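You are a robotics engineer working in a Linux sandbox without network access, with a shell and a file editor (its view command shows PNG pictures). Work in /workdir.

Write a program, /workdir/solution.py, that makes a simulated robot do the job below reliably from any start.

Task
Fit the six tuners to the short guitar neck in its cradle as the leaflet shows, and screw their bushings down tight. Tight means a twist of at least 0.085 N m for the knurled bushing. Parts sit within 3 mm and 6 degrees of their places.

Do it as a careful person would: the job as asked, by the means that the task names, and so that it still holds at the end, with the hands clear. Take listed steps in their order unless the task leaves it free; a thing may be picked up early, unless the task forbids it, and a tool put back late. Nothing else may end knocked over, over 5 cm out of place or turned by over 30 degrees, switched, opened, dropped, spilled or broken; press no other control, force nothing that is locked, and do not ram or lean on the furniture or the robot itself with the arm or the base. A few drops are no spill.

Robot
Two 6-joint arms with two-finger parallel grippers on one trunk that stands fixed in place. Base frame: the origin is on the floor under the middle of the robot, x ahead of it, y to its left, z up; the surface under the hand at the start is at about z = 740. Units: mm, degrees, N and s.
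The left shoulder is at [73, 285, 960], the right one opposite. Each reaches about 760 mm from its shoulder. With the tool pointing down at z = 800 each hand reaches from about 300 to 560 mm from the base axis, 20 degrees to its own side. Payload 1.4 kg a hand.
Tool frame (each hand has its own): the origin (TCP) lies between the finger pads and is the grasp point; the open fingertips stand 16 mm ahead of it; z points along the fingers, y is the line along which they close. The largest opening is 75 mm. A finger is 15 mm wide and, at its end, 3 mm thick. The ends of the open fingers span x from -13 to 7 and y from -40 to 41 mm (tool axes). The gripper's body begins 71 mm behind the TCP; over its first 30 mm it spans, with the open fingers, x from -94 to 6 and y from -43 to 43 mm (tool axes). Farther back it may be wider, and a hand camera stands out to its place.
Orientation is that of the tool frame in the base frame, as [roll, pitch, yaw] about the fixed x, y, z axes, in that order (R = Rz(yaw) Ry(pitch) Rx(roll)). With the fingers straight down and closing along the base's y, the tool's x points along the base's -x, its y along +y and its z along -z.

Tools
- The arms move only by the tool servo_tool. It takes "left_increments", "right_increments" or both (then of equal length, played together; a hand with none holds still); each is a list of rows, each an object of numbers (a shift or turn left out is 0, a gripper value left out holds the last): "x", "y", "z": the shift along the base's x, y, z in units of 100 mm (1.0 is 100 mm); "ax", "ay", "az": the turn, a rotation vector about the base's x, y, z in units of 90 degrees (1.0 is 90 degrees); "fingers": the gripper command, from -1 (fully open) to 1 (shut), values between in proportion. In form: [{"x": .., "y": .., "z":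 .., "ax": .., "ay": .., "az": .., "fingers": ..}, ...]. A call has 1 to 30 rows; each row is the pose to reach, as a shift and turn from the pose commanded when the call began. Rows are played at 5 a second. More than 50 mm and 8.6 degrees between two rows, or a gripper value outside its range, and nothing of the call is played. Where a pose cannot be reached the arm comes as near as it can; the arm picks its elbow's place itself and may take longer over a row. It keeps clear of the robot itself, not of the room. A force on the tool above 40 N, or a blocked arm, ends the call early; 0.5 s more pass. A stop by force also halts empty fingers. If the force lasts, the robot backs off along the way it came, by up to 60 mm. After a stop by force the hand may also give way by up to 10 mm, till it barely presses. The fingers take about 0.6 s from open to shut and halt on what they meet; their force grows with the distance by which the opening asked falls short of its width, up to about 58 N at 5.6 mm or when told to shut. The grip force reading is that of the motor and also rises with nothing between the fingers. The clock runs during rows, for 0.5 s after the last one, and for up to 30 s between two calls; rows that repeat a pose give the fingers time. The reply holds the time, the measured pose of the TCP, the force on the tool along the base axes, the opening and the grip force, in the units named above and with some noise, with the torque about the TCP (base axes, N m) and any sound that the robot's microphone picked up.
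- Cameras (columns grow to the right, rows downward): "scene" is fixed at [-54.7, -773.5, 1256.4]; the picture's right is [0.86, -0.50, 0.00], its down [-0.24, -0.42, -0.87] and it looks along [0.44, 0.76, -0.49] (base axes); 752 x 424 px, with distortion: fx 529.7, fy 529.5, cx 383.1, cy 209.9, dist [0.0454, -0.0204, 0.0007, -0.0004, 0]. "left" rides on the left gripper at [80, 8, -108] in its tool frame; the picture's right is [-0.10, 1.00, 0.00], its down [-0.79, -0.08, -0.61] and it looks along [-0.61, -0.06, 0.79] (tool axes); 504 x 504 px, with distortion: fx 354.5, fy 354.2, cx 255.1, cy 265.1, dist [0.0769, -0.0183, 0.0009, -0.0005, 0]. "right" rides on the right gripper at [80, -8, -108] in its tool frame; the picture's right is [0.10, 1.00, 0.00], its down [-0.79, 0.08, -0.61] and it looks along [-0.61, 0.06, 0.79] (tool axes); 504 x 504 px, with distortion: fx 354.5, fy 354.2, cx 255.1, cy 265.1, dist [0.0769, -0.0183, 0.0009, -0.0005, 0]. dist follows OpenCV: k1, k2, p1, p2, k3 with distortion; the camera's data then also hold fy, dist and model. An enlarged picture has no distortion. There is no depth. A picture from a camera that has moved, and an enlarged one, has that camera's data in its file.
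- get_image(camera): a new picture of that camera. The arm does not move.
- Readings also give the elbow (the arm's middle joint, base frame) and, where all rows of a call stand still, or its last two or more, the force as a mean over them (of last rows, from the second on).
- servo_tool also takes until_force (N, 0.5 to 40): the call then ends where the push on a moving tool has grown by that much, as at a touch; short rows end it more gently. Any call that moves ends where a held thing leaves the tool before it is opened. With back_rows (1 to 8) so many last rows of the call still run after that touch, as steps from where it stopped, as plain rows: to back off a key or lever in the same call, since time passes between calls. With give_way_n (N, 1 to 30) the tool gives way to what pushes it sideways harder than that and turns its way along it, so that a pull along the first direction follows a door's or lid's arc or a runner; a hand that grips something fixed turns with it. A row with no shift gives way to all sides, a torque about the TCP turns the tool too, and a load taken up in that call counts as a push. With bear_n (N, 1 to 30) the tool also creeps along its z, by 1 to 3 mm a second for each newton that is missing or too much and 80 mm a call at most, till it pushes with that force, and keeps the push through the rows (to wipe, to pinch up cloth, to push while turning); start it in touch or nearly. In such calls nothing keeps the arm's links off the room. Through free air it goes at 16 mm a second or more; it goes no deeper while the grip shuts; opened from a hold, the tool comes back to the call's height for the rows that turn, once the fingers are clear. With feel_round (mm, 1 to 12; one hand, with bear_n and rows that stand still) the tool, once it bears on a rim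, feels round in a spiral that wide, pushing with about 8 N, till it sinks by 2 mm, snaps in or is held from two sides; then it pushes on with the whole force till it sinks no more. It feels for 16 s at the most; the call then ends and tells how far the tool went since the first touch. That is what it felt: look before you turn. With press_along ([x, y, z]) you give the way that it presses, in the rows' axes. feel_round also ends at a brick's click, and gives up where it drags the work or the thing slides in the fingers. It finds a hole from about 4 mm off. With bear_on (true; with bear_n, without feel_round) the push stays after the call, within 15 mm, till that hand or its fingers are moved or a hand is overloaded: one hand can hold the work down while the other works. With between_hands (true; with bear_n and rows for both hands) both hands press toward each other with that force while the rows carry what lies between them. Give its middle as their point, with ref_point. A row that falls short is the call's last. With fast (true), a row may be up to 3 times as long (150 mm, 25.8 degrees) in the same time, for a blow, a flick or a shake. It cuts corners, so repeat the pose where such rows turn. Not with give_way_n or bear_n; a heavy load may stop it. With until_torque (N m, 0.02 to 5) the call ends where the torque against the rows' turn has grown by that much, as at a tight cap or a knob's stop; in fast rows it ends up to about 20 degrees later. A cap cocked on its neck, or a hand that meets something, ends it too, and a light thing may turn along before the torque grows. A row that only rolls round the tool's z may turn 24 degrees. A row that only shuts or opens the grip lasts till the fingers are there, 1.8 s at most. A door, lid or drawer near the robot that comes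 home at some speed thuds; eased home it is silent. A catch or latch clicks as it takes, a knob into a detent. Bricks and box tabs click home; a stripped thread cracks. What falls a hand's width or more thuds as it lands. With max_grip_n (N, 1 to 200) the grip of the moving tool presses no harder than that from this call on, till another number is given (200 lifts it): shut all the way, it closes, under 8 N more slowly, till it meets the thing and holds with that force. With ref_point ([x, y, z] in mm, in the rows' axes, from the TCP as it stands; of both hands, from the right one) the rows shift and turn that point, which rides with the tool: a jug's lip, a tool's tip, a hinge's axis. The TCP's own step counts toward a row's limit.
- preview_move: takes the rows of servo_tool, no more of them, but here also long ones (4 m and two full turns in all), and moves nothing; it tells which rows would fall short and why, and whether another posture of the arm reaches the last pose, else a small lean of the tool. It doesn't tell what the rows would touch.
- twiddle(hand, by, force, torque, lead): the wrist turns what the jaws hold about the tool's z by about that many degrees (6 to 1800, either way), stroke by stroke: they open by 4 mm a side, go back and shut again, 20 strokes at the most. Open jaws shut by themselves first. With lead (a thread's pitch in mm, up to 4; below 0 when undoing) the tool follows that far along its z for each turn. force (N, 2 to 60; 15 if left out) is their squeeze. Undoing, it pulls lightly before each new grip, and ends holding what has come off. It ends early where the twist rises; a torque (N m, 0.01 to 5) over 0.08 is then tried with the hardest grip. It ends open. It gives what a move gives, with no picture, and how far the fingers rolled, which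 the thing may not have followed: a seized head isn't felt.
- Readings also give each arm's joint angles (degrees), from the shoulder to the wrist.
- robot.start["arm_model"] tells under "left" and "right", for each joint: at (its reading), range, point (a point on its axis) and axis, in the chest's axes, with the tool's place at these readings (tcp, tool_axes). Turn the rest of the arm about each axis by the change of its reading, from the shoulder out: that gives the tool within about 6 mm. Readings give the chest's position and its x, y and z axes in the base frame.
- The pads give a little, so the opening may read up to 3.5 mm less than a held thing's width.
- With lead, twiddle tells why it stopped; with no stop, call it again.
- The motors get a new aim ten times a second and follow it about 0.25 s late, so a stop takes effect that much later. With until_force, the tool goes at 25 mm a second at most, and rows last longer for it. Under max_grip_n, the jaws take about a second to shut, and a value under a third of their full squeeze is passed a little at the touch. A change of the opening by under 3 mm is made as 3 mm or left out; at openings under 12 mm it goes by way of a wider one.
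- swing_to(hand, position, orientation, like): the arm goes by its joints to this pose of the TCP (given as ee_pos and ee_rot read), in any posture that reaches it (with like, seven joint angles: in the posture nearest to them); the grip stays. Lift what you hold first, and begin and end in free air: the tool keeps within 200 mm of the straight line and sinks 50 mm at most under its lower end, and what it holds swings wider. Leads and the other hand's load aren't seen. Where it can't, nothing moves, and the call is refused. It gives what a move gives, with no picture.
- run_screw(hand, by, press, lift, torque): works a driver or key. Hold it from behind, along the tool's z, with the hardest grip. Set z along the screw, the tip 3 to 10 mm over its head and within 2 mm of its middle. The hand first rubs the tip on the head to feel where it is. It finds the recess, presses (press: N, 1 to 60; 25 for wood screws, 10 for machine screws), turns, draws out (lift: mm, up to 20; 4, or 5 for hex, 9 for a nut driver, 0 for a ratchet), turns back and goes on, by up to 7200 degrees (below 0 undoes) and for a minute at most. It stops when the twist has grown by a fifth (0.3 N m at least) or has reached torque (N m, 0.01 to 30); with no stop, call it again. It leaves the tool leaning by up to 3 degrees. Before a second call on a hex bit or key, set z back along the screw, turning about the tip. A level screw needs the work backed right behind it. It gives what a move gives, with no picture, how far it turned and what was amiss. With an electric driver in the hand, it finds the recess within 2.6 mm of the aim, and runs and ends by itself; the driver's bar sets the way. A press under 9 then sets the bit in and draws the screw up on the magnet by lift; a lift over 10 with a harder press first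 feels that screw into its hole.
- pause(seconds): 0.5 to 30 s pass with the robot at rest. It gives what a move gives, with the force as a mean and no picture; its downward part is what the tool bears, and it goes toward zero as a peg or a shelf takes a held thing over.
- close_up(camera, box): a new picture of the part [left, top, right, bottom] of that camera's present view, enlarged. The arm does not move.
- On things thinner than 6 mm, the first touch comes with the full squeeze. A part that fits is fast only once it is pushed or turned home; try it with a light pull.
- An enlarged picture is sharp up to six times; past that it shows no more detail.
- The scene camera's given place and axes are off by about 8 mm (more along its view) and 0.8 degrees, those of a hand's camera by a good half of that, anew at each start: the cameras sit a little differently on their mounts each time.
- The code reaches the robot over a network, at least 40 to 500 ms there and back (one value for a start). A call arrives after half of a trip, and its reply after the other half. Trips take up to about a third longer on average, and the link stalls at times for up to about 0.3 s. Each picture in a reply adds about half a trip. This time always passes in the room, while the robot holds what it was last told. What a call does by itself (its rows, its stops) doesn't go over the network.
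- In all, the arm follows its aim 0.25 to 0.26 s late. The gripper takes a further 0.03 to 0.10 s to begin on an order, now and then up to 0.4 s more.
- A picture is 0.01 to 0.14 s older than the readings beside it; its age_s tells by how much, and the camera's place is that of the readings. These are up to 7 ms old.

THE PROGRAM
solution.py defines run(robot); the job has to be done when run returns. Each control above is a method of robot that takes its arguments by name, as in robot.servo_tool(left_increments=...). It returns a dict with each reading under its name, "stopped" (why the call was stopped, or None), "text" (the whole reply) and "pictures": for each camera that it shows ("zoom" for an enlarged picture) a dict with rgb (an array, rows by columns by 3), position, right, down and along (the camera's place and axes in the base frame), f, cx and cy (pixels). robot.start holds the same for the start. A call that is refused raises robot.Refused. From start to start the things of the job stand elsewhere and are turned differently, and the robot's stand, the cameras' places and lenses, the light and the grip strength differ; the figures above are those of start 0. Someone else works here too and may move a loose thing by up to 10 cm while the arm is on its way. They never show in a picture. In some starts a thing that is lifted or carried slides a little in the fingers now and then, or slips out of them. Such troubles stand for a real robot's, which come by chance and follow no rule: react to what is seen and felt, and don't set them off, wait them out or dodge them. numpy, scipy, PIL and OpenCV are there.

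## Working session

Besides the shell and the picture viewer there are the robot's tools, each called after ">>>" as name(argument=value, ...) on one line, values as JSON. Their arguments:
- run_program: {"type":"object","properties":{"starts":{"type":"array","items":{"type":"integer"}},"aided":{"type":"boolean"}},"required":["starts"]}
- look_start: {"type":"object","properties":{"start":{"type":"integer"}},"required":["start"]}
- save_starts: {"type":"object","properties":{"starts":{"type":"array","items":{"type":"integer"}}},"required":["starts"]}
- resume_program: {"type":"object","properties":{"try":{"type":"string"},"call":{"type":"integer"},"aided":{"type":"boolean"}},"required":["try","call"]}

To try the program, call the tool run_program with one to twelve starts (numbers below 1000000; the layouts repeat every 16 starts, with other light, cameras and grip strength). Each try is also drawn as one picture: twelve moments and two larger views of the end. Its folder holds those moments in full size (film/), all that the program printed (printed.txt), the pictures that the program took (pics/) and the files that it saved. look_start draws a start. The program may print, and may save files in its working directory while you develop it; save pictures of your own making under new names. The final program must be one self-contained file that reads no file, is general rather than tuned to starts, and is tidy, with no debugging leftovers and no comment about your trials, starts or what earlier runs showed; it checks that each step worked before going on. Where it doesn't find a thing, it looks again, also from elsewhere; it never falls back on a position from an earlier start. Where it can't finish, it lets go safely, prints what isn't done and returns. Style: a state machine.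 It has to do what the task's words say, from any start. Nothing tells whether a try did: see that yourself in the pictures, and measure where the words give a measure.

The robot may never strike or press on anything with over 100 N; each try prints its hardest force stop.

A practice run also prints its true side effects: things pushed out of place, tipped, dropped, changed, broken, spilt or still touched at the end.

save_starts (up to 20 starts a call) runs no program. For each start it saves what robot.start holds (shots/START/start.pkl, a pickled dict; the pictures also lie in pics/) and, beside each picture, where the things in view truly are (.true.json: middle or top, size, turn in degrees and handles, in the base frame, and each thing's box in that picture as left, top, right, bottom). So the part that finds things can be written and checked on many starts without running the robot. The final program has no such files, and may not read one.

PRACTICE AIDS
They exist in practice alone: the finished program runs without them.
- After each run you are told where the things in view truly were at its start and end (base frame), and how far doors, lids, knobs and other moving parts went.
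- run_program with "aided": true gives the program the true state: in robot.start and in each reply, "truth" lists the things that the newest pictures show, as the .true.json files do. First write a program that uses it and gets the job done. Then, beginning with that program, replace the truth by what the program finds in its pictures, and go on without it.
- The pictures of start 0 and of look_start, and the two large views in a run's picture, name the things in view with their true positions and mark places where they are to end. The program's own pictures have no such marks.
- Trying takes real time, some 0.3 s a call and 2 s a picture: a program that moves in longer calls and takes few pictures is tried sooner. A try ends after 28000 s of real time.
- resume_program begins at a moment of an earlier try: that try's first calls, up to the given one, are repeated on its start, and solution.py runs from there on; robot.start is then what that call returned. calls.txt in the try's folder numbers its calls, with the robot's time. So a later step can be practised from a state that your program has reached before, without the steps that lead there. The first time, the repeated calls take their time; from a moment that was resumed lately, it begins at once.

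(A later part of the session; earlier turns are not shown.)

```bash
cd /workdir && cat src/4_models.py src/5_motion.py
```

```text
# ---------------------------------------------------------------- the hand and the things of the job

def finger_parts(width):
    """The tips, roots and feet of both fingers, as solids with eight corners."""
    sections = [np.c_[box(low, high), np.full(4, z)] + [0, width / 2, 0] for low, high, z in (
        ((-6, 0), (5.6, 2.7), 16), ((-32.6, 1), (5.6, 7.5), -10.6), ((-72, 5.1), (5.6, 23.9), -50),
        ((-94, 4), (5.6, 30), -51), ((-94, 4), (5.6, 30), -64))]
    return [np.vstack(sections[k:k + 2]) * [1, side, 1] for k in (0, 1, 3) for side in (-1, 1)]


PALM = box((-94, -45, -110), (6, 45, -60))
WRIST = box((-76, -32, -200), (-12, 32, -110))
CAMERA = apply(pose([89, 0, -120], about(Y, -38)), box((-12, -21, -12), (12, 21, 12)))
CAMERA_ROD = box((-12, -13, -124), (80, 13, -109))


@lru_cache(maxsize=None)
def gripper(width):
    return Shape(list(zip(finger_parts(width) + [PALM], [-BRIGHT] * 4 + [None] * 3)))


def skin(corners, spacing):
    """Points all over a solid with eight corners."""
    points = corners.reshape(2, 2, 2, 3)
    for _ in range(3):
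        count = int(length(points[1] - points[0]).max() / spacing) + 2
        points = np.moveaxis(np.linspace(points[0], points[1], count), 0, 2)
    outer = np.ones(points.shape[:3], bool)
    outer[1:-1, 1:-1, 1:-1] = False
    return points[outer]


@lru_cache(maxsize=None)
def hand_skin(*widths):
    """Points on the hand, with its fingers at each of the given openings."""
    fingers = [skin(part, spacing) for width in widths for part, spacing in zip(finger_parts(width), (4, 4, 9, 9, 13, 13))]
    return np.vstack(fingers + [skin(part, 13) for part in (PALM, CAMERA, CAMERA_ROD)] + [skin(WRIST, 32)])


# A tuner: origin under its post, x toward its button.
BUTTON = np.array([31.5, 0, 5.5])
POST_TOP = 40.0
POST = Shape([(lathe((3, 28), (3, 38.6), (2, POST_TOP)), ANY)], spacing=0.7)
TUNER = Shape([
    (slab(rounded((-9, -9), (13, 9), 3), (1, 0), (0, 1), (0, 10), (1, 11)), ANY),
    (lathe((4.5, 11), (4.5, 17), (3, 18.6)), ANY),
    (lathe((3, 18.6), (3, 38.6), (2, POST_TOP)), ANY),
    (lathe((2, 13), (2, 25), sides=12)[:, [2, 0, 1]] + [0, 0, BUTTON[2]], ANY),
    (slab([(x, side * y) for x, y in ((24, 4.5), (26.5, 8), (32, 9.5), (37, 8), (39, 3.5)) for side in (-1, 1)],
          (1.3, 2.5), (0, 3.7), (0, 7.3), (1.3, 8.5)), BLUE)])

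# A bushing: origin at the foot of its stem.
STEM, BUSHING_TOP = 5.0, 12.0
BUSHING = Shape([(lathe((7, STEM), (6.7, BUSHING_TOP)), -BLUE), (lathe((3.8, 0), (3.8, STEM)), -BLUE)],
                marks=rim(BUSHING_TOP * Z, 3.15, 1, ANY) + rim(0 * Z, 3.15, -1, ANY), matte=False)

# The cradle: origin on top of its block, y toward the saddle. The posts stand at PLACES.
PLACES = [np.array([x, y, 0.0]) for x in (24, -24) for y in (42, 0, -42)]
POCKET_DEPTH = 6.0
BLOCK_TOP = TABLE + 30.6
BLOCK_SOLIDS = [box((-14.43, -61.8, -18.2), (14.43, 61.8, 0)), box((-40.85, -61.8, -18.2), (40.85, 61.8, -POCKET_DEPTH))]
BLOCK_SOLIDS += [box((-40.85, a, -18.2), (40.85, b, 0))
                 for a, b in ((-61.8, -51.55), (-32.45, -9.55), (9.55, 32.45), (51.55, 61.8))]
BLOCK_SOLIDS += [box((side * 37.5, -61.8, -18.2), (side * 40.85, 61.8, -3.95)) for side in (-1, 1)]
CRADLE = Shape([(solid, COLD) for solid in BLOCK_SOLIDS]
               + [(box((-45, -69, -30.6), (45, 521, -18.2)), None), (box((-45, 465, -18.2), (45, 521, 20)), None)], 2.5)

# The neck: origin on top of its headstock between the middle holes, y toward the heel.
HEAD_THICKNESS = 13.1
NECK_MIDDLE = 217.0
NECK_SEAT = pose([0, 0, 19.1])
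HEAD_OUTLINE = [(12, -80.6), (32, -73.6), (37.4, -64), (37.4, 55.5), (34, 65.5), (25, 73.5), (-25, 73.5),
                (-34, 65.5), (-37.4, 55.5), (-37.4, -56), (-35, -66), (-14, -77.4)]
FRETBOARD = [(-21.5, 81), (21.5, 81), (27, 515), (-27, 515)]
NECK = Shape([(slab(HEAD_OUTLINE, (0, 0), (0, -HEAD_THICKNESS)), WARM),
              (box((-22, 60, -HEAD_THICKNESS), (22, 81, 0)), None),
              (slab(FRETBOARD, (0, -HEAD_THICKNESS), (0, 13)), None)],
             3, [mark for place in PLACES for mark in rim(place, 5.1, 1, BRIGHT)])

# The board on which the parts came: origin on its top, the pegs toward y.
BOARD_THICKNESS = 9.0
PEGS = [np.array([x, 36, 0.0]) for x in range(-100, 101, 40)]
BOARD = Shape([(box((-125, -60, -BOARD_THICKNESS), (125, 60, 0)), WARM)]
              + [(lathe((2.5, 0), (2.5, 8), sides=8) + peg, None) for peg in PEGS], 4)

# The leaflet on its stand: origin at the middle of its front foot, x toward its back.
LEAFLET = Shape([(slab([(0, 0), (193, 0), (96, 265)], (0, -210), (0, 210))[:, [0, 2, 1]], BRIGHT)], 6)

# The robot's own trunk.
TRUNK = Shape([(box((-90, -440, 810), (162, 440, 854)), None)]
              + [(lathe((58, 810), (58, 1100)) + base * [1, 1, 0], None) for base in ARM_BASE.values()])


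class Thing:
    def __init__(self, shape, T):
        self.shape, self.pose = shape, T

    @property
    def position(self):
        return self.pose[:3, 3]


class Relief:
    """How high things stand over each square millimetre of the table, widened by a few margins."""

    CORNER, SIZE = np.array([-120, -800]), np.array([1100, 1600])
    MARGINS = (0, 2, 5, 10)

    def __init__(self, things):
        height = np.full(self.SIZE, TABLE, np.float32)
        for thing in things:
            for corners, planes in zip(thing.shape.solids, thing.shape.planes):
                cells = self.cells(apply(thing.pose, corners))
                low, high = cells.min(0), cells.max(0) + 1
                a, b, c, d = (planes @ inv(thing.pose)).T[..., None, None]
                x, y = np.ogrid[low[0]:high[0], low[1]:high[1]]
                z = -(a * (x + self.CORNER[0]) + b * (y + self.CORNER[1]) + d) / np.where(np.abs(c) < 1e-5, 1e-5, c)
                upper = c[:, 0, 0] > -1e-5
                top = np.where(z[upper].min(0) >= z[~upper].max(0), z[upper].min(0), TABLE)
                height[x, y] = np.maximum(height[x, y], top)
        self.maps = {m: cv2.dilate(height, cv2.getStructuringElement(cv2.MORPH_ELLIPSE, (2 * m + 1, 2 * m + 1)))
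                     for m in self.MARGINS}

    def cells(self, points):
        return np.clip(np.rint(points[..., :2] - self.CORNER), 0, self.SIZE - 1).astype(int)

    def under(self, points, margin=0):
        cells = self.cells(points)
        return self.maps[margin][cells[..., 0], cells[..., 1]]

    def room(self, poses, points, margin=0):
        """For each pose, how far the points that ride with it stay above everything."""
        rooms = [np.zeros(0)]
        for first in range(0, len(poses), 200):
            placed = apply(poses[first:first + 200], points)
            rooms.append((placed[..., 2] - self.under(placed, margin)).min(-1))
        return np.concatenate(rooms)


# ---------------------------------------------------------------- moving and looking

ROW = np.array([47.0, 8.3])
SIGHT = unit(np.array([0, -0.3, 1]))
WRIST_BALL = 44 * unit(grid(1, 1, (X, Y, Z)))


def strides(steps):
    """The sizes of shifts and turns."""
    return np.stack([length(steps[..., :3]), length(steps[..., 3:])], -1)


def between(side, waypoints, stride):
    """Joint angles from the first waypoint through the others, in steps no longer than the stride."""
    path = []
    for a, b in zip(waypoints, waypoints[1:]):
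        tools = forward(side, np.linspace(a, b, 9))
        count = int(8 * (strides(gap(tools[:-1], tools[1:])) / stride).max()) + 1
        path.extend(np.linspace(a, b, count + 1)[1:])


class Arm(ArmModel):
    """An arm's controls, in terms of where its tool really is."""

    def __init__(self, side, robot):
        super().__init__(side, robot.start)
        self.robot = robot
        self.lens = robot.start["pictures"][side]
        self.aim, self.lag = self.q.copy(), FRICTION_LAG.copy()
        self.goal = self.tool()
        self.load = np.zeros((0, 3))

    def call(self, control, **arguments):
        reply = getattr(self.robot, control)(**arguments)
        self.note(reply)
        return reply

    def play(self, aims, opening=None, **options):
        """Sends joint aims as rows; tells whether the arm got through them."""
        aims = between(self.side, [self.aim, *aims], ROW * (2.9 if options.get("fast") else 1))
        for first in range(0, len(aims), 30):
            chunk = aims[first:first + 30]
            steps = gap(forward(self.side, self.aim), forward(self.side, chunk)) / np.repeat([100, 90], 3)
            fingers = {} if opening is None else {"fingers": 1 - 2 * opening / OPEN}
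            rows = [dict(zip(("x", "y", "z", "ax", "ay", "az"), step), **fingers) for step in steps.tolist()]
            reply = self.call("servo_tool", **{self.side + "_increments": rows}, **options)
            if reply["stopped"] or "out of reach" in reply["text"]:
                self.aim, self.goal = self.q.copy(), self.tool()
                return False
            self.aim = chunk[-1]
        return True

    def follow(self, path, hold=1, free=True, **options):
        """Runs through joint angles, leading each joint by what its friction holds it back."""
        heading, aims = np.zeros(6), []
        for a, b in zip([self.q, *path], path):
            heading = np.clip(heading + (b - a) / 0.4, -1, 1)
            aims.append(b + (self.lag + BACKLASH) * heading)
        if not self.play(aims + aims[-1:] * hold, **options):
            return False
        self.goal = self.tool_at(path[-1])
        if free:
            surprise = np.clip(self.aim - self.q - self.lag * heading, -1.5, 1.5)
            self.lag = np.clip(self.lag + 0.1 * surprise * heading, 0.5 * FRICTION_LAG, 2 * FRICTION_LAG)
            self.aim = self.aim - 0.3 * surprise
        return True

    def straight(self, start, end, stride):
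        step = gap(start, end)
        count = int((strides(step) / (stride, 5)).max()) + 1
        poses = nudged(start, np.outer(np.arange(1, count + 1) / count, step))
        if self.margin(poses).min() < -4:
            raise Trouble(f"a place is out of the {self.side} arm's reach")
        return self.joints(poses)

    def line(self, T, stride=20, **options):
        return self.follow(self.straight(self.tool_at(self.q), T, stride), **options)

    def creep(self, T, gain=0.6, stride=3, hold=1, **options):
        """Goes on from the last goal to T, making up for a share of what that goal was missed by."""
        lead = self.aim - self.joints(nudged(self.goal, gain * gap(self.goal, self.tool())))
        aims = list(self.straight(self.goal, T, stride) + lead)
        self.goal = T
        return self.play(aims + aims[-1:] * hold, **options)

    def grip(self, opening, **options):
        self.play([self.aim] * 2, opening, **options)

    def body(self, *openings):
        return np.vstack([hand_skin(*[round(width) for width in openings or [self.width]]), self.load])

    def room(self, relief, tools, body, margin):
        """For each tool pose, how far hand and wrist stay above everything."""
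        origins, axes, _ = chain(self.side, inverse(self.side, tools))
        joints = np.stack([origins[:, 3], origins[:, 4], origins[:, 4] - 65 * axes[:, 4]], 1)[:, :, None] + WRIST_BALL
        wrist = (joints[..., 2] - relief.under(joints, margin)).min((1, 2))
        apart = length(tools[:, :2, 3] - ARM_BASE[self.side][:2] * [1, -1]) - 240
        return np.min([relief.room(tools, body, margin), wrist, apart], axis=0)

    def way(self, T, relief, opening):
        """Joint angles that lead to T well clear of everything, by the shortest detour that does."""
        ends = np.array([self.q, self.joints(T)])
        tools, body = self.tool_at(ends), self.body(self.width, opening)
        outward = (tools[:, :3, 3] - ARM_BASE[self.side]) * [1, 1, 0]
        inward = unit(outward) * (330 - length(outward))[:, None]
        detours = []
        for height, share in zip(*combinations([0, 820, 850, 890, 940, 1000], [0, 0.15, 0.5, 1])):
            vias = shifted(tools, np.outer(np.maximum(height - tools[:, 2, 3], 0), Z) + share * inward)
            if self.margin(vias if height or share else T).min() > -2:
                moved = length(vias[:, :3, 3] - tools[:, :3, 3])
                corners = [q for q in self.joints(vias[moved > 1]) for _ in range(2)] if moved.max() > 1 else []
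                detours.append((moved.sum(), [ends[0], *corners, ends[1]]))
        for _, corners in sorted(detours, key=lambda detour: detour[0]):
            poses = self.tool_at(np.vstack([ends[0], between(self.side, corners, (12, 5))]))
            room = self.room(relief, poses, body, 10)
            need = [room[end] - 3 + 0.2 * length(poses[:, :3, 3] - poses[end, :3, 3]) for end in (0, -1)]
            if np.all(room >= np.minimum(np.minimum(*need), 15)):
                return between(self.side, corners, (65, 15))
        raise Trouble(f"there is no clear way for the {self.side} arm")

    def travel(self, T, relief, opening=None, hold=1):
        path = self.way(T, relief, self.width if opening is None else opening)
        if not self.follow(path, hold, opening=opening, fast=True):
            raise Trouble(f"the {self.side} arm was stopped on its way")

    def take_charge(self):
        """Makes the commanded pose a known one."""
        T = forward(self.side, self.q)
        self.call("swing_to", hand=self.side, position=T[:3, 3].tolist(),
                  orientation=Rotation.from_matrix(T[:3, :3]).as_euler("xyz", degrees=True).tolist())
        self.aim = inverse(self.side, T)

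    def viewpoints(self, point, rotations, distances):
        """Tool poses from which the camera sees a point just clear of the fingertips."""
        spots = apply(self.mount(), np.outer(distances, SIGHT))
        return pose(point - np.einsum("nij,nj->ni", rotations, spots), rotations)

    def vantage(self, point, distance, relief, unlike=()):
        """The cost and tool pose of the best view of a point, from other directions than the given eyes."""
        yaw, lean, stretch = combinations(range(-180, 180, 15), range(-30, 46, 15), (0.8, 1, 1.25, 1.55))
        tools = self.viewpoints(point, hand(yaw, lean), distance * stretch)
        eyes = (tools @ self.mount())[:, :3, 3]
        cost = ((angle(eyes - point, Z) - 15) / 20) ** 2 + 12 * np.log(stretch) ** 2 + self.journey(tools)
        for eye in unlike:
            cost += np.maximum(45 - angle(eyes - point, eye - point), 0) / 5
        sight = point + unit(eyes - point)[:, None] * np.arange(25, 200, 5)[:, None]
        cost[(self.margin(tools) < 3) | (sight[..., 2] < relief.under(sight, 10)).any(1)] = np.inf
        best = np.argsort(cost)[:150]
        cost = np.where(self.room(relief, tools[best], self.body(OPEN), 10) > 15, cost[best], np.inf)
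        return cost.min(), tools[best[cost.argmin()]]

    def journey(self, tools):
        """Roughly how long it takes to get to each tool pose, in units of two seconds."""
        return np.abs((self.joints(tools) - self.q) / [90, 90, 90, 120, 120, 160]).max(-1)

    def look(self, point=None, size=None):
        """A picture of everything in view, or an enlarged one of the given size round a point."""
        side = self.lens["rgb"].shape[1]
        middle, half = np.full(2, side / 2), side / 2
        if point is not None:
            c = apply(inv(self.tool() @ self.mount()), point)
            flat = c[:2] / c[2]
            half = np.clip(self.lens["f"] * size / c[2] / 2, side / 12, side / 2)
            middle = self.lens["f"] * flat * (1 + self.lens["dist"][0] * flat @ flat) + [self.lens["cx"], self.lens["cy"]]
        corner, width = np.clip(np.rint(middle - half), 0, side - round(2 * half)), round(2 * half)
        reply = self.robot.close_up(camera=self.side, box=[int(v) for v in (*corner, *(corner + width))])
        picture = reply["pictures"]["zoom"]
        self.note_pose(camera_pose(picture) @ inv(self.given_mount))
        return View(picture, self)


# ---------------------------------------------------------------- calibration

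Sighting = namedtuple("Sighting", "arm q slack seen weight of_cradle")


def sighting(view, found, of_cradle):
    """Where a view shows the cradle or the hand's own fingers, as seen from its camera."""
    floor = np.repeat([0.25, 0.06] if of_cradle else [0.1, 0.1], 3)
    spread = inv(found.certainty + 1e-4 * np.eye(6)) + np.diag(floor ** 2)
    return Sighting(view.arm, view.q, view.slack, inv(view.camera) @ found.pose, np.linalg.cholesky(inv(spread)).T, of_cradle)


def calibrate(sightings, cradle):
    """Sets the arms' errors and the cradle's place so that the sightings agree; gives each one's misfit."""
    arms = list(dict.fromkeys(s.arm for s in sightings))
    groups = [[np.array(column) for column in list(zip(*[s for s in sightings if s.arm is arm]))[1:]] for arm in arms]
    start = cradle.pose

    def misfits(x):
        cradle.pose, misses = nudged(start, np.r_[x[:2], 0, 0, 0, x[2]]), []
        for arm, errors, (q, slack, seen, weight, of_cradle) in zip(arms, x[3:].reshape(len(arms), -1), groups):
            arm.errors = errors * ERROR_SPREAD
            tools = arm.tool_at(q, slack)
            miss = gap(tools @ arm.mount() @ seen, np.where(of_cradle[:, None, None], cradle.pose, tools))
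            misses.append(np.einsum("nij,nj->ni", weight, miss))
        return np.vstack(misses)

    x = np.concatenate([np.zeros(3), *[arm.errors / ERROR_SPREAD for arm in arms]])
    prior = np.diag(np.arange(len(x)) >= 3)
    for tolerance in (1e3, 8, 4):
        miss = misfits(x)
        slopes = np.array([(misfits(x + step) - miss).ravel() / 1e-3 for step in 1e-3 * np.eye(len(x))])
        trusted = slopes * np.repeat(1 / (1 + (length(miss) / tolerance) ** 2), 6)
        x = x - np.linalg.solve(trusted @ slopes.T + prior, trusted @ miss.ravel() + prior @ x)
    return length(misfits(x))
```

```bash
cd /workdir && cat src/6_finding.py solution.py dev/dv.py dev/layouts.py dev/u2.py dev/u3.py dev/u4.py; tail -30 runs/030_start5/printed.txt; ls runs/030_start5
```

```text
# ---------------------------------------------------------------- finding things

CELL = 4
CHART = np.stack(np.meshgrid(np.arange(100, 900, CELL), np.arange(-700, 700, CELL), indexing="ij"), -1)


def warmth(view):
    """How much warmer than grey each pixel is, with the camera's own colour cast taken out."""
    tint = [np.log((rgb[..., 0] + 8.0) / (rgb[..., 2] + 8.0)) for rgb in (view.rgb, view.arm.lens["rgb"])]
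    return tint[0] - np.percentile(tint[1], 40)


def blue(view):
    return warmth(view) < -0.22


def wooden(view):
    return warmth(view) > 0.25


def chart(views, z, feature):
    """A level plane from above: 1 where the views show the feature, -1 where they don't, 0 where unseen."""
    total, count = np.zeros((2, *CHART.shape[:2]), np.float32)
    for view in views:
        pixels = view.project(np.dstack([CHART, np.full(CHART.shape[:2], z)])).astype(np.float32)
        seen, found = [cv2.remap(np.float32(layer), pixels, None, cv2.INTER_LINEAR)
                       for layer in (view.open, view.open & feature(view))]
        total, count = total + 2 * found - seen, count + seen
    return total / np.maximum(count, 1)


def match(views, z, patches):
    """The level pose at which patches, given as (feature, weight, low corner, high corner), suit the views best."""
    reach = int(max(length(box(low, high)).max() for _, _, low, high in patches) / CELL) + 1
    charts = {feature: chart(views, z, feature) for feature, *_ in patches}
    best = (-np.inf, None)
    for yaw in range(0, 360, 3):
        score = 0
        for feature, plane in charts.items():
            kernel = np.zeros((2 * reach + 1, 2 * reach + 1), np.float32)
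            for _, weight, low, high in [patch for patch in patches if patch[0] is feature]:
                corners = box(low, high)[[0, 1, 3, 2]] @ about(Z, yaw)[:2, :2].T / CELL + reach
                cv2.fillConvexPoly(kernel, np.int32(16 * corners[:, ::-1]), weight, shift=4)
            score = score + cv2.filter2D(plane, -1, kernel, borderType=cv2.BORDER_CONSTANT)
        if score.max() > best[0]:
            best = score.max(), pose([*CHART.reshape(-1, 2)[score.argmax()], z], about(Z, yaw))
    return best[1]


CRADLE_PATCHES = [(blue, -1, (-56, -76), (56, 76)), (blue, 2, (-41, -62), (41, 62)),
                  (wooden, -0.2, (-40, -125), (40, -75)), (wooden, 0.5, (-40, 70), (40, 125))]


def spin(T, degrees):
    return [T @ pose(rotation=about(Z, yaw)) for yaw in degrees]


def find_cradle(view, spread):
    rough = match([view], BLOCK_TOP - 4, CRADLE_PATCHES)
    rough = search(CRADLE, spin(raised(rough, 4), range(-6, 7, 2)), [view], grid(12, 1.5), 1.5)[0]
    return fit(CRADLE, rough, [view], spread, (6, 4, 3, 2, 1.5, 1, 1, 0.5, 0.5))
import sys
sys.path.insert(0,'/workdir/dev')
from dv import *
def run(robot):
    robot=Spy(robot); log=[]
    try: go(robot,log)
    finally: pickle.dump(log,open('views.pkl','wb'))
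def go(robot,log):
    arms=L,R=[Arm(s,robot) for s in ('left','right')]; known={}
    def look(a,tag,p=None,size=None):
        v=a.look(p,size); log.append(pack(v,tag=tag,truth=robot.truth,point=p,force=a.force,torque=a.torque,aim=a.aim,t=robot.last['clock']))
        for t in robot.truth: known[(t['name'],tuple(np.round(np.array(t['centre'])/4)))]=t
        return v
    trunk=Thing(TRUNK,np.eye(4))
    def unknown(x): return [trunk,Thing(Shape([(box((100,-800,0),(950,800,810)),None),(box((x,-800,0),(950,800,1010)),None)]),np.eye(4))]
    relief=Relief(unknown(560))
    for a in arms: a.take_charge()
    park=lambda a:pose(ARM_BASE[a.side]*[0,1.65,0]+[230,0,990],hand(45*np.sign(ARM_BASE[a.side][1])))
    R.travel(park(R),relief)
    L.travel(pose([320,30,980],hand(-15,8)),relief,hold=2)
    v=look(L,'first'); f=find_cradle(v,(15,15,15,6,6,6)); print('cradle',f.pose[:3,3],turn_of(f.pose[:3,:3]),f.support,robot.stamp())
    cradle=Thing(CRADLE,pose([*f.pose[:2,3],BLOCK_TOP],about(Z,bearing(f.pose[:3,0]))))
    relief=Relief(unknown(cradle.position[0]+220))
    S=[]
    for a in arms:
        mine=[]
        yaw,lean,roll,dist=combinations(range(-150,151,15),(-25,-10,5,20,35),(-20,0,20),(170,210,260))
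        T=a.viewpoints(cradle.position,hand(yaw,lean,roll),dist)
        slant=angle((T@a.mount())[:,:3,3]-cradle.position,Z)
        T=T[(a.margin(T)>10)&(slant<55)&(slant>15)]; T=T[a.room(relief,T,a.body(),10)>20]
        q=a.joints(T); feat=q/[15,15,20,25,20,60]
        pick=[int(np.argmin(np.abs(q[:,4:]).sum(1)+length(T[:,:3,3]-cradle.position-[0,0,200])))]
        while len(pick)<12: pick.append(int(length(feat[:,None]-feat[pick]).min(1).argmax()))
        print(a.side,len(T),'candidates')
        order=[pick.pop(0)]
        while pick:
            k=min(pick,key=lambda i:length(feat[i]-feat[order[-1]])); pick.remove(k); order.append(k)
        for n,i in enumerate(order):
            w={1:45,2:16}.get(n,75)
            a.travel(T[i],relief,w,hold=2)
            if n==0:
                v=look(a,'block'); f=find_cradle(v,(15,15,15,6,6,6))
            else:
                v=look(a,'block',cradle.position,190)
                f=fit(CRADLE,search(CRADLE,[cradle.pose],[v],grid(15,1.5),1.5)[0],[v],(10,10,10,4,4,4),(4,3,2,1,1,.5,.5))
            log[-1]['fit']=f._asdict()
            if f.support>.3: mine.append(sighting(v,f,True))
            e=gap(cradle.pose,f.pose); sup=f.support
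            if n<3:
                v=look(a,'fingers',apply(a.tool(),[0,0,0]),max(a.width+40,70)); v.screens=[]; G=gripper(a.width)
                f=fit(G,search(G,[v.tool],[v],grid(9,.75,v.camera[:3,:2].T),.75)[0],[v],(6,6,6,1,1,1),(3,2,1,1,.5,.5)); log[-1]['fit']=f._asdict()
                print('  fingers',gap(v.tool,f.pose),f.support)
                mine.append(sighting(v,f,False))
            if n in (5,8):
                for k in range(2):
                    robot.pause(seconds=.5); v=look(a,'again',cradle.position,190); g=fit(CRADLE,f.pose,[v],(10,10,10,4,4,4),(2,1,1,.5,.5)); print('    again',gap(f.pose,g.pose),a.q-log[-2]['q'])
            m=calibrate(S+mine if a is R else mine,cradle)
            print(' ',n,a.q.round(),'pred err',e,'sup %.2f'%sup,'misfit max %.1f'%m.max(),robot.stamp())
        S+=mine; print(a.side,'errors',a.errors,'cradle',cradle.position,bearing(cradle.pose[:3,0]),'lag',a.lag); print(m)
        if a is L: L.travel(park(L),relief)
    log.append(dict(tag='calib',errors={a.side:a.errors for a in arms},cradle=cradle.pose))
    tc=[t for t in known.values() if 'cradle' in t['name']][0]; off=cradle.position-np.add(tc['centre'],[0,-225,0]); off[2]=0; print('frame offset',off)
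    active=[R]
    def goto(p,d):
        opts=[(a.vantage(p,d,relief),a) for a in arms]; (c,T),a=min(opts,key=lambda o:o[0][0]+1.5*(o[1] is not active[0]))
        if c==np.inf: print('no view',p); return
        if a is not active[0]: active[0].travel(park(active[0]),relief); active[0]=a
        a.travel(T,relief,hold=2); print('view',p,a.side,a.q.round(),'cost %.1f'%c,robot.stamp()); return a
    def zooms(a,v):
        for t in list(known.values()):
            p=np.add(t['centre'],off)
            if ('sealed' in t['name'] or 'knurled' in t['name']) and t.get('n',0)<3 and v.shows(p+grid(12,12)).all() and length(p-v.eye)<460:
                key=(t['name'],tuple(t['centre'])); count[key]=count.get(key,0)+1
                if count[key]<=3: look(a,'part',p,75); log[-1]['target']=t
    count={}
    for dx,dy in [(60,-200),(150,0),(150,200)]:
        a=goto(np.r_[cradle.position[:2]+[dx,dy],TABLE],380)
        if a: v=look(a,'wide'); zooms(a,v)
    lf=[t for t in known.values() if 'tuner leaflet' in t['name']]
    base=[trunk,Thing(Shape([(box((100,-800,0),(950,800,800)),None)]),np.eye(4))]
    if lf:
        Rz=about(Z,lf[0]['yaw']+90); relief=Relief(base+[Thing(LEAFLET,pose(np.r_[lf[0]['centre'][:2],TABLE]+off-Rz@[97,0,0],Rz))])
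    rl=relief
    for dx,dy in [(-110,200),(-110,0),(210,50),(210,-140),(340,-220),(250,-330),(60,-350),(-110,-350),(-110,-170)]:
        a=goto(np.r_[cradle.position[:2]+[dx,dy],802],280)
        if a: v=look(a,'wide'); zooms(a,v)
    print(len(count),'parts',list(count.values()),robot.stamp())
"""dev helpers around the built program"""
import sys,time,pickle,os,cv2,numpy as np
sys.path[:0]=['/workdir/build','/workdir/dev']
import final as F
from final import *
np.set_printoptions(precision=2,suppress=True,linewidth=200)
class Spy:
    """wraps the robot: counts calls, keeps the truth, prints stops"""
    def __init__(s,robot): s.r=robot; s.start=robot.start; s.Refused=robot.Refused; s.n=0; s.truth=robot.start.get('truth',[]); s.known={}; s.last=robot.start; s.t0=time.time(); s.npic=0
    def __getattr__(s,name):
        def f(**kw):
            r=getattr(s.r,name)(**kw); s.n+=1
            if 'clock' in r: s.last=r
            if r['pictures']: s.truth=r.get('truth',[]); s.npic+=1
            head=r['text'].split('clock')[0].strip()
            if 'clock' in r and (r['stopped'] or head): print('   [%d] %s stopped=%s | %s'%(s.n,name,r['stopped'],head[:250]))
            for l in r['text'].split('\n'):
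                if 'sound' in l or ('out of reach' in l and l not in head): print('   [%d]'%s.n,l[:250])
            return r
        return f
    def stamp(s): return '[%d t=%.0f real=%.0f pics=%d]'%(s.n,s.last['clock'],time.time()-s.t0,s.npic)
def overlay(view,items,scale=1):
    im=cv2.resize(np.ascontiguousarray(view.rgb[...,::-1]),None,fx=scale,fy=scale,interpolation=cv2.INTER_CUBIC)
    for shape,T in items:
        idx,px,n,col=view.edges(shape,T)
        for p,c in zip(px,col): cv2.circle(im,tuple(((p+.5)*scale*16-8).astype(int)),12,(0,0,255) if c.any() else (0,255,0),-1,cv2.LINE_AA,4)
    return im
def pack(v,**kw):
    return dict(png=cv2.imencode('.png',v.rgb)[1],f=v.f,cx=v.centre[0],cy=v.centre[1],side=v.arm.side,q=v.q,slack=v.slack,width=v.width,errors=v.arm.errors.copy(),mount=v.arm.given_mount,**kw)
class FakeArm(ArmModel):
    def __init__(s,d): s.side=d['side']; s.errors=d['errors']; s.given_mount=d['mount']; s.q=d['q']; s.slack=d['slack']; s.width=d['width']
def unpack(d,errors=None,run=None):
    a=FakeArm(d)
    if run: a.lens=dict(rgb=cv2.imread(run+'/pics/000_%s.png'%a.side)[...,::-1])
    if errors is not None: a.errors=errors
    v=View(dict(d,rgb=cv2.imdecode(d['png'],1)),a); v.d=d; return v
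from mont import mont
import json,glob,numpy as np
def layout(n):
    out=[]
    for k in range(n,64,16):
      for f in sorted(glob.glob(f'/workdir/shots/{k}/pics/*.true.json')):
        for t in json.load(open(f))['things']:
            c=t.get('centre',t.get('middle',t.get('top')))
            if not any(o['name']==t['name'] and np.linalg.norm(np.subtract(o['c'],c))<2 for o in out): out.append(dict(t,c=c))
    return out
if __name__=='__main__':
    for n in range(16):
        L=layout(n); f=lambda k:' '.join('(%d,%d,%d|%s%s)'%(*t['c'],int(t.get('yaw',0)),(',t%d'%t['tilt']) if t.get('tilt') else '') for t in L if k in t['name'])
        print(n,'C',f('cradle'),'N',f('guitar neck'),'B',f('tuner board'),'L',f('tuner leaflet'),'\n   T',f('sealed'),'\n   U',f('bushing'))
from dv import *
def load(run):
    L=pickle.load(open(run+'/views.pkl','rb')); arms={}; S=[]
    for d in L:
        if 'fit' in d:
            v=unpack(d); a=arms.setdefault(d['side'],v.arm); s=sighting(v,Fit(**d['fit']),d['tag']=='block'); S.append(s._replace(arm=a))
    return L,arms,S
if __name__=='__main__':
  L,arms,S=load(sys.argv[1])
  for a in arms.values(): a.errors=np.zeros(21)
  c=Thing(CRADLE,pose([330,-130,BLOCK_TOP]))
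  for k in range(3):
    t=time.time(); m=calibrate(S,c); print(time.time()-t,c.position,bearing(c.pose[:3,0]),m)
  for a in arms.values(): print(a.errors)
  for s in S:
    T=s.arm.tool_at(s.q,s.slack); print(s.arm.side,s.of_cradle,gap(c.pose if s.of_cradle else T,T@s.arm.mount()@s.seen),np.sqrt(np.diag(inv(s.weight.T@s.weight))))
  st=pickle.load(open('../shots/0/start.pkl','rb'))
  for side,a in arms.items():
    b=ArmModel(side,st); print(gap(forward(side,b.q),a.tool_at(b.q)))
  pickle.dump(({k:a.errors for k,a in arms.items()},c.pose),open('../tmp/cal0.pkl','wb'))
from u2 import *
from scipy.optimize import least_squares
L,arms,S=load(sys.argv[1])
D=[d for d in L if 'fit' in d]
def solve(side,rf,extra,verbose=False,floor=.25):
    I=[i for i,s in enumerate(S) if s.arm.side==side]; a=arms[side]
    q=np.array([S[i].q for i in I]); sl=np.array([S[i].slack for i in I]); seen=np.array([S[i].seen for i in I]); oc=np.array([S[i].of_cradle for i in I])
    W=np.array([np.linalg.cholesky(inv(inv(D[i]['fit']['certainty']+1e-4*np.eye(6))+np.diag(np.repeat([floor,rf] if S[i].of_cradle else [.1,.1],3)**2))).T for i in I])
    C=pose([317,-105,770.6])
    def raw(x):
        a.errors=x[:21]*ERROR_SPREAD; e=dict(zip(extra,x[21:].reshape(-1,6))); g=lambda k:e.get(k,np.zeros(6))
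        qq=q+a.bent(q)-(BACKLASH+.2*g('back'))*sl+g('gain')*(q-q.mean(0))*.01+g('sin')*np.sin(np.radians(q))*.5+g('cos')*np.cos(np.radians(q))*.5
        T=pose(rotation=turn(np.r_[g('tilt')[:2],0]))@shifted(forward(side,qq),a.errors[12:15])
        s2=seen.copy(); s2[:,2,3]*=1+.01*g('f')[0]; s2[oc,:3,3]*=1+.01*g('scale')[0]
        return gap(T@a.mount()@s2,np.where(oc[:,None,None],C,T))
    f=lambda x:np.r_[np.einsum('nij,nj->ni',W,raw(x)).ravel(),x]
    r=least_squares(f,np.zeros(21+6*len(extra)),method='lm'); R=raw(r.x)
    print(side,rf,extra,'cost %.0f'%(2*r.cost),'rms',np.sqrt((R[oc]**2).mean(0)),np.sqrt((R[~oc]**2).mean(0))[:3],r.x[21:])
    if verbose: print(a.errors); print(np.c_[R,sl])
for side in arms:
    for extra in ([],['f'],['scale'],['back'],['gain'],['sin','cos']): solve(side,.15,['tilt']+extra)
    solve(side,.15,['tilt','back'],True)
from dv import *
L=pickle.load(open('../runs/029_start0/views.pkl','rb')); ims=[]
def wire(v,solids,T):
    im=np.uint8(255*(v.rgb[...,::-1]/255.)**.5).copy()
    for c in solids:
        P=apply(T,c)
        for i in range(8):
            for b in (1,2,4):
                if not i&b:
                    pts=np.linspace(P[i],P[i|b],40); ok=(pts-v.eye)@v.camera[:3,2]>20; px=v.project(pts[ok])
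                    if len(px)>1: cv2.polylines(im,[np.int32(np.clip(px,-5e3,5e3))],False,(0,0,255),1,cv2.LINE_AA)
    return im
for d in L:
    if d['tag']=='trunk':
        v=unpack(d); ims.append(wire(v,TRUNK.solids[:1],pose([-17,0,0])))
for d in L:
    if d['tag']=='hand':
        v=unpack(d); ims.append(wire(v,[RACK,PALM,RAIL,WRIST,CAMERA]+finger_halves(28),d['other']))
mont(ims,3,scale=1.3)
  9 [55. 27. 94. 35. 22. 92.] pred err [-0.07 -1.09 -0.25  0.42  0.73 -0.19] sup 0.59 misfit max 44.8 [72 t=103 real=107 pics=37]
  10 [ 42.  45.  68.  48. -14. -47.] pred err [ 1.07 -0.14 -0.44  0.23  0.31  0.12] sup 0.68 misfit max 44.6 [74 t=106 real=112 pics=38]
  11 [ 36.  28.  92.  37. -22. -94.] pred err [ 1.07 -0.02 -0.52  0.42 -0.2  -0.09] sup 0.65 misfit max 44.2 [76 t=109 real=115 pics=39]
right errors [-1.59 -1.09  2.49  5.95 -0.8   0.01  0.    0.08 -0.44  0.77 -0.27  0.   11.75  1.18 -8.53  3.28  2.19 -0.6   0.14  0.07 -0.23] cradle [412.83  42.21 770.6 ] -0.8619969884280065 lag [0.08 0.27 0.21 0.65 0.64 0.57]
[ 3.11  4.26  3.28  1.06  4.98  1.05  3.77  6.12  7.55  4.09  2.18  5.16  4.86  3.29  2.96 44.21  2.86  6.35  1.69  6.69  1.77  6.92  5.18  4.8   0.82  3.57  4.37  6.91  3.12  4.38]
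frame offset [-4.17 -2.79  0.  ]
no view [ 472.83 -157.79  740.  ]
no view [562.83  42.21 740.  ]
no view [562.83 242.21 740.  ]
view [302.83 242.21 802.  ] right [ 52.  54.  43.  66. -27. 113.] cost 1.4 [77 t=115 real=119 pics=39]
view [302.83  42.21 802.  ] right [54. 32. 67. 76.  1. 82.] cost 0.4 [80 t=118 real=123 pics=41]
view [622.83  92.21 802.  ] left [  -3.   67.   29.   74.   30. -112.] cost 1.4 [86 t=126 real=131 pics=45]
view [622.83 -97.79 802.  ] right [  5.  55.  40.  67. -27. 111.] cost 0.8 [89 t=132 real=135 pics=46]
   [97] servo_tool stopped=stopped in row 11 (right hand): the force on the tool passed its limit at 40 N (the readings are from after the stop); the commanded pose is now the measured one | 
Traceback (most recent call last):
  File "solution.py", line 6, in run
    try: go(robot,log)
         ~~^^^^^^^^^^^
  File "solution.py", line 85, in go
    a=goto(np.r_[cradle.position[:2]+[dx,dy],802],280)
  File "solution.py", line 68, in goto
    a.travel(T,relief,hold=2); print('view',p,a.side,a.q.round(),'cost %.1f'%c,robot.stamp()); return a
    ~~~~~~~~^^^^^^^^^^^^^^^^^
  File "/workdir/build/final.py", line 730, in travel
    raise Trouble(f"the {self.side} arm was stopped on its way")
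final.Trouble: the right arm was stopped on its way
calls.txt
film
film.png
pics
printed.txt
solution.py
views.pkl
```

View /workdir/runs/030_start5/film.png

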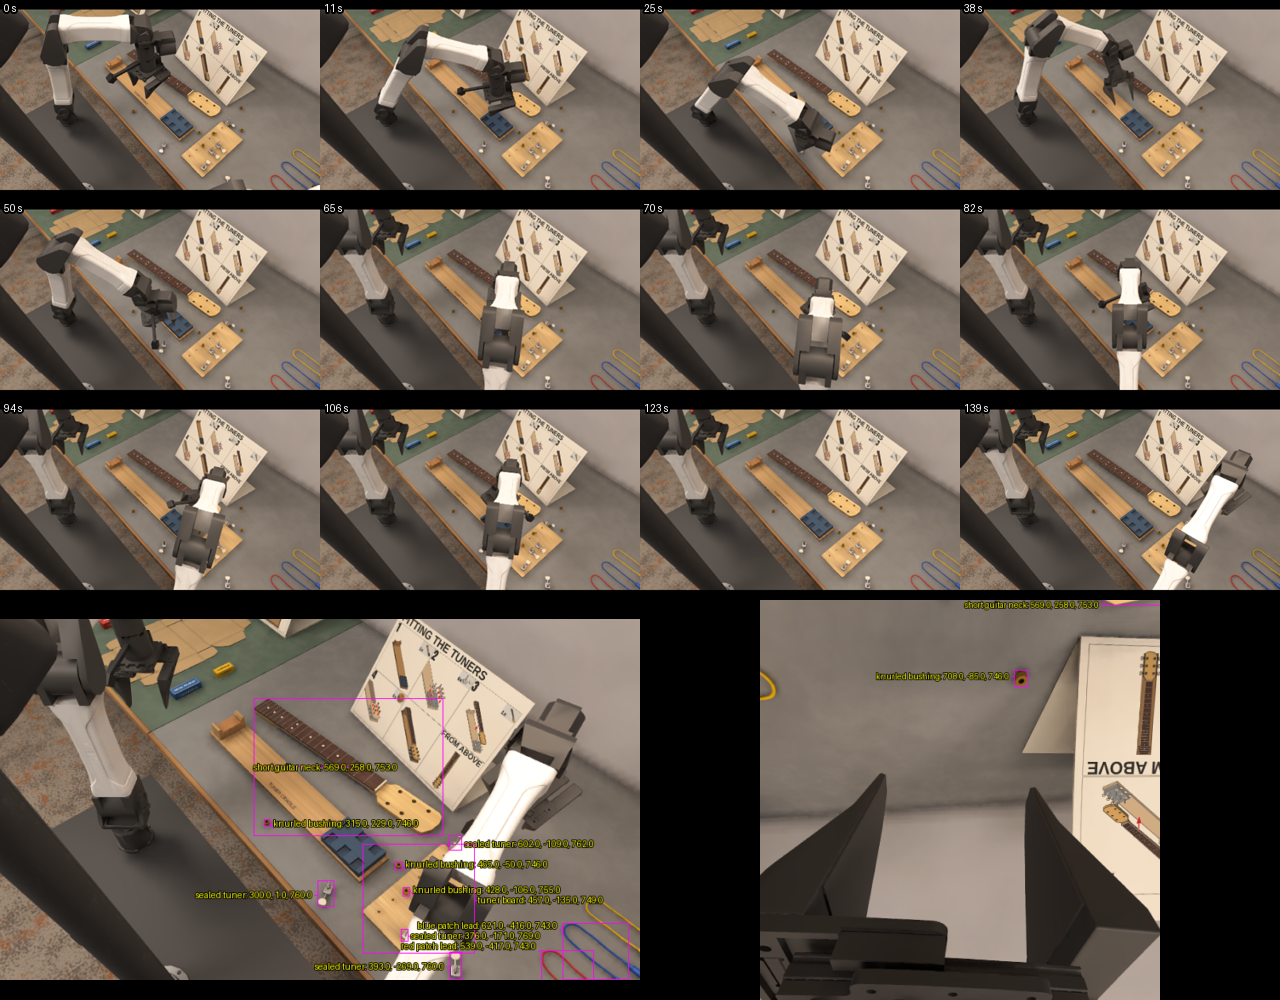

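```bash
cd /workdir && ls runs/030_start5/film; tail -5 runs/030_start5/calls.txt | cut -c1-400; python3 dev/layouts.py; cat shots/5/pics/000_scene.true.json | head -c 2500
```

```text
00_0s.png
01_11s.png
02_25s.png
03_38s.png
04_50s.png
05_65s.png
06_70s.png
07_82s.png
08_94s.png
09_106s.png
10_123s.png
11_139s.png
93 134.1 s close_up
94 134.5 s close_up
95 135.0 s close_up
96 135.4 s close_up
97 138.5 s servo_tool
0 C (317,120,765|-90) N (472,124,753|-88) B (357,-285,749|-90) L (663,-21,873|-93) 
   T (332,-445,760|-9) (625,-275,760|-54) (337,-310,769|180) (397,-320,769|-163) (207,-170,760|-8) (526,-226,760|-2) 
   U (215,-1,746|-2) (347,-204,746|155) (331,-257,755|-41) (396,-188,746|-160) (525,-289,746|-42) (178,-236,746|95)
1 C (317,220,765|-90) N (478,216,753|-91) B (357,-185,749|-90) L  
   T (272,-192,769|171) (189,12,760|29) (337,-210,769|180) (398,-228,769|106) (287,-312,760|85) (499,-135,760|16) 
   U (204,-252,746|-144) (465,-302,746|110) (340,-163,755|-79) (423,-161,755|-30) (393,-74,746|38) (521,-220,746|137)
2 C (417,270,765|-90) N (571,246,753|-90) B  L  
   T (328,1,760|-58) (499,8,760|18) (430,-171,769|-51) (477,-160,769|-180) (434,-239,760|115) (628,-175,760|150) 
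   U (480,-290,746|42) (531,-143,755|155) (447,-100,755|-135) (483,-77,755|-129) (526,-80,755|157) (620,-96,746|-178)
3 C (317,220,765|-90) N (459,227,753|-91) B (357,-185,749|-90) L  
   T (196,-18,760|94) (355,-365,760|50) (337,-210,769|180) (377,-210,769|180) (239,-285,760|-14) (518,-203,760|48) 
   U (183,-213,746|-38) (588,-266,746|62) (353,-103,746|69) (388,-73,746|-33) (391,-112,746|27) (524,-108,746|-66)
4 C (317,220,765|-90) N (473,210,753|-95) B (357,-185,749|-90) L (706,94,873|-100) 
   T (298,-286,749|47,t90) (199,-193,760|-3) (337,-210,769|-180) (377,-210,769|-180) (348,-293,760|38) (442,-146,769|128) 
   U (241,76,746|135) (603,-213,746|156) (337,-149,755|90) (368,-110,746|100) (368,-152,755|-157) (532,-130,746|79)
5 C (417,270,765|-90) N (569,258,753|-84) B  L  
   T (393,-269,760|-50) (300,1,760|115) (437,-160,769|-180) (477,-160,769|-180) (376,-171,769|-81) (602,-109,762|-141,t23) 
   U (315,229,746|96) (708,-85,746|16) (465,-50,746|-29) (428,-106,755|-134) (504,-96,755|169) (614,-162,746|-65)
6 C (417,320,765|-90) N (529,351,753|-89) B  L  
   T (380,-188,760|0) (501,-220,760|-54) (437,-110,769|-180) (477,-110,769|-180) (292,-34,760|164) (579,-97,769|-4) 
   U (314,131,746|90) (623,30,746|-147) (525,14,746|43) (477,-49,755|90) (517,-49,755|90) (607,-25,746|-175,t180)
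7 C (317,170,765|-90) N (472,176,753|-92) B (357,-235,749|-90) L  
   T (454,-398,760|-105) (227,-181,764|-40,t10) (316,-268,769|39) (377,-260,769|180) (395,-355,760|180) (471,-258,769|93) 
   U (580,-339,746|-162) (197,-245,746|-14) (337,-199,755|90) (377,-199,755|90) (410,-240,755|-99) (506,-212,746|-178,t180)
8 C (367,270,765|-90) N (523,279,753|-96) B  L  
   T (238,-4,760|7) (350,-266,760|27) (387,-160,769|180) (424,-161,769|1) (543,-242,760|177) (573,-101,760|-137) 
   U (292,38,746|-161) (234,-142,746|26) (408,-56,746|122) (459,-107,755|142) (378,-108,755|-79) (506,-56,746|-77)
9 C (367,220,765|-90) N (491,256,753|-93) B (407,-185,749|-90) L  
   T (683,-214,760|-46) (359,-314,760|-124) (387,-210,769|180) (455,-199,769|-76) (243,-233,760|-97) (570,-195,760|55) 
   U (580,-85,746|118) (569,-5,746|122) (446,-137,755|-135) (455,-87,746|-87) (423,-97,746|-135) (492,-138,755|-21)
10 C (317,270,765|-90) N (469,261,753|-90) B (357,-135,749|-90) L  
   T (284,-257,760|161) (432,-309,760|85) (337,-160,769|-180) (377,-160,769|-180) (542,31,760|-166) (496,-64,760|88) 
   U (226,-34,746|10) (437,-203,747|73,t92) (332,-46,747|-126,t90) (399,-47,746|79) (408,-128,755|175) (513,-125,746|8)
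11 C (417,120,765|-90) N (573,121,753|-90) B (457,-285,749|-90) L  
   T (586,-416,760|-143) (307,-165,760|-109) (437,-310,769|180) (477,-310,769|180) (431,-426,760|-79) (591,-323,763|165,t8) 
   U (450,-466,746|153) (315,-101,746|-145) (424,-218,747|-58,t90) (477,-249,755|90) (517,-249,755|90) (613,-221,746|170)
12 C (317,270,765|-90) N (468,258,753|-91) B (357,-135,749|-90) L  
   T (191,66,760|-4) (258,-263,760|-10) (323,-185,769|-156) (377,-160,769|-180) (529,-237,760|111) (513,-88,760|36) 
   U (180,-117,746|-30) (357,-52,746|-89) (400,-34,746|159) (370,-107,755|136) (457,-99,755|90)
13 C (417,170,765|-90) N (566,180,753|-97) B (457,-235,749|-90) L  
   T (367,-169,769|37) (708,-308,760|125) (437,-260,769|180) (498,-284,769|72) (328,-80,760|35) (631,-204,760|-63) 
   U (759,-302,746|-97) (293,-283,746|-34) (492,-236,755|-32) (456,-154,746|-42) (517,-144,746|-85) (606,-253,746|-61)
14 C (417,120,765|-90) N (602,124,753|-92) B (457,-285,749|-90) L  
   T (291,-230,760|-25) (461,-450,760|-71) (437,-310,769|180) (477,-310,769|180) (716,-376,760|-59) (557,-310,769|180) 
   U (527,-135,746|-127) (388,-396,746|-159) (437,-249,755|90) (466,-209,746|-150) (510,-197,746|-87) (608,-308,746|-103)
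15 C (367,170,765|-90) N (482,205,753|-90) B (407,-235,749|-90) L  
   T (240,-220,760|-91) (691,-235,760|57) (387,-260,769|-180) (427,-260,769|-180) (252,-78,760|13) (507,-260,769|-180) 
   U (503,-315,746|136) (255,-179,746|-153) (387,-199,755|90) (477,-198,755|-99) (449,-124,746|-171) (569,-165,746|155)
{"time_s": 0.0, "things": [{"name": "short guitar neck", "centre": [569.0, 258.0, 753.0], "size": [596.0, 75.0, 26.0], "yaw": -84.0, "tilt": 0, "foot_top_z": [740.0, 766.0], "box": [298, 93, 520, 254]}, {"name": "sealed tuner", "centre": [393.0, -269.0, 760.0], "size": [19.0, 48.0, 40.0], "yaw": -50.0, "tilt": 0, "foot_top_z": [740.0, 780.0], "box": [529, 391, 541, 405]}, {"name": "sealed tuner", "centre": [300.0, 1.0, 760.0], "size": [19.0, 48.0, 40.0], "yaw": 115.0, "tilt": 0, "foot_top_z": [740.0, 780.0], "box": [373, 307, 392, 337]}, {"name": "sealed tuner", "centre": [437.0, -160.0, 769.0], "size": [19.0, 48.0, 40.0], "yaw": -180.0, "tilt": 0, "foot_top_z": [749.0, 789.0], "box": [490, 323, 516, 351]}, {"name": "sealed tuner", "centre": [477.0, -160.0, 769.0], "size": [19.0, 48.0, 40.0], "yaw": -180.0, "tilt": 0, "foot_top_z": [749.0, 789.0], "box": [506, 310, 532, 338]}, {"name": "sealed tuner", "centre": [376.0, -171.0, 769.0], "size": [19.0, 48.0, 40.0], "yaw": -81.0, "tilt": 0, "foot_top_z": [749.0, 789.0], "box": [471, 353, 495, 380]}, {"name": "sealed tuner", "centre": [602.0, -109.0, 762.0], "size": [19.0, 48.0, 40.0], "yaw": -141.0, "tilt": 23, "foot_top_z": [735.0, 789.0], "box": [527, 254, 552, 277]}, {"name": "knurled bushing", "centre": [315.0, 229.0, 746.0], "size": [14.0, 14.0, 12.0], "yaw": 96.0, "tilt": 0, "foot_top_z": [740.0, 752.0], "box": [310, 235, 317, 243]}, {"name": "knurled bushing", "centre": [708.0, -85.0, 746.0], "size": [14.0, 14.0, 12.0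], "yaw": 16.0, "tilt": 0, "foot_top_z": [740.0, 752.0], "box": [563, 227, 571, 235]}, {"name": "knurled bushing", "centre": [465.0, -50.0, 746.0], "size": [14.0, 14.0, 12.0], "yaw": -29.0, "tilt": 0, "foot_top_z": [740.0, 752.0], "box": [464, 285, 472, 294]}, {"name": "knurled bushing", "centre": [428.0, -106.0, 755.0], "size": [14.0, 14.0, 12.0], "yaw": -134.0, "tilt": 0, "foot_top_z": [749.0, 761.0], "box": [473, 315, 481, 325]}, {"name": "knurled bushing", "centre": [504.0, -96.0, 755.0], "size": [14.0, 14.0, 12.0], "yaw": 169.0, "tilt": 0, "foot_top_z": [749.0, 761.0], "box": [497, 287, 506, 296]}, {"name": "knurled bushing", "centre": [614.0, -162.0, 746.0], "size": [14.0, 14.0, 12.0], "yaw": -65.0, "tilt": 0, "foot_top_z": [740.0, 752.0], "box": [564, 279, 573, 288]}, {"name": "neck cradle", "centre": [417.0, 270.0, 765.0], "size": [590.0, 90.0, 50.0], "yaw": -90.0, "tilt": 0, "foot_top_z": [740.0, 790.0], "box": [246, 107, 457, 311]}, {"name": "red plug", "centre": [519.0, -500.0, 7
```

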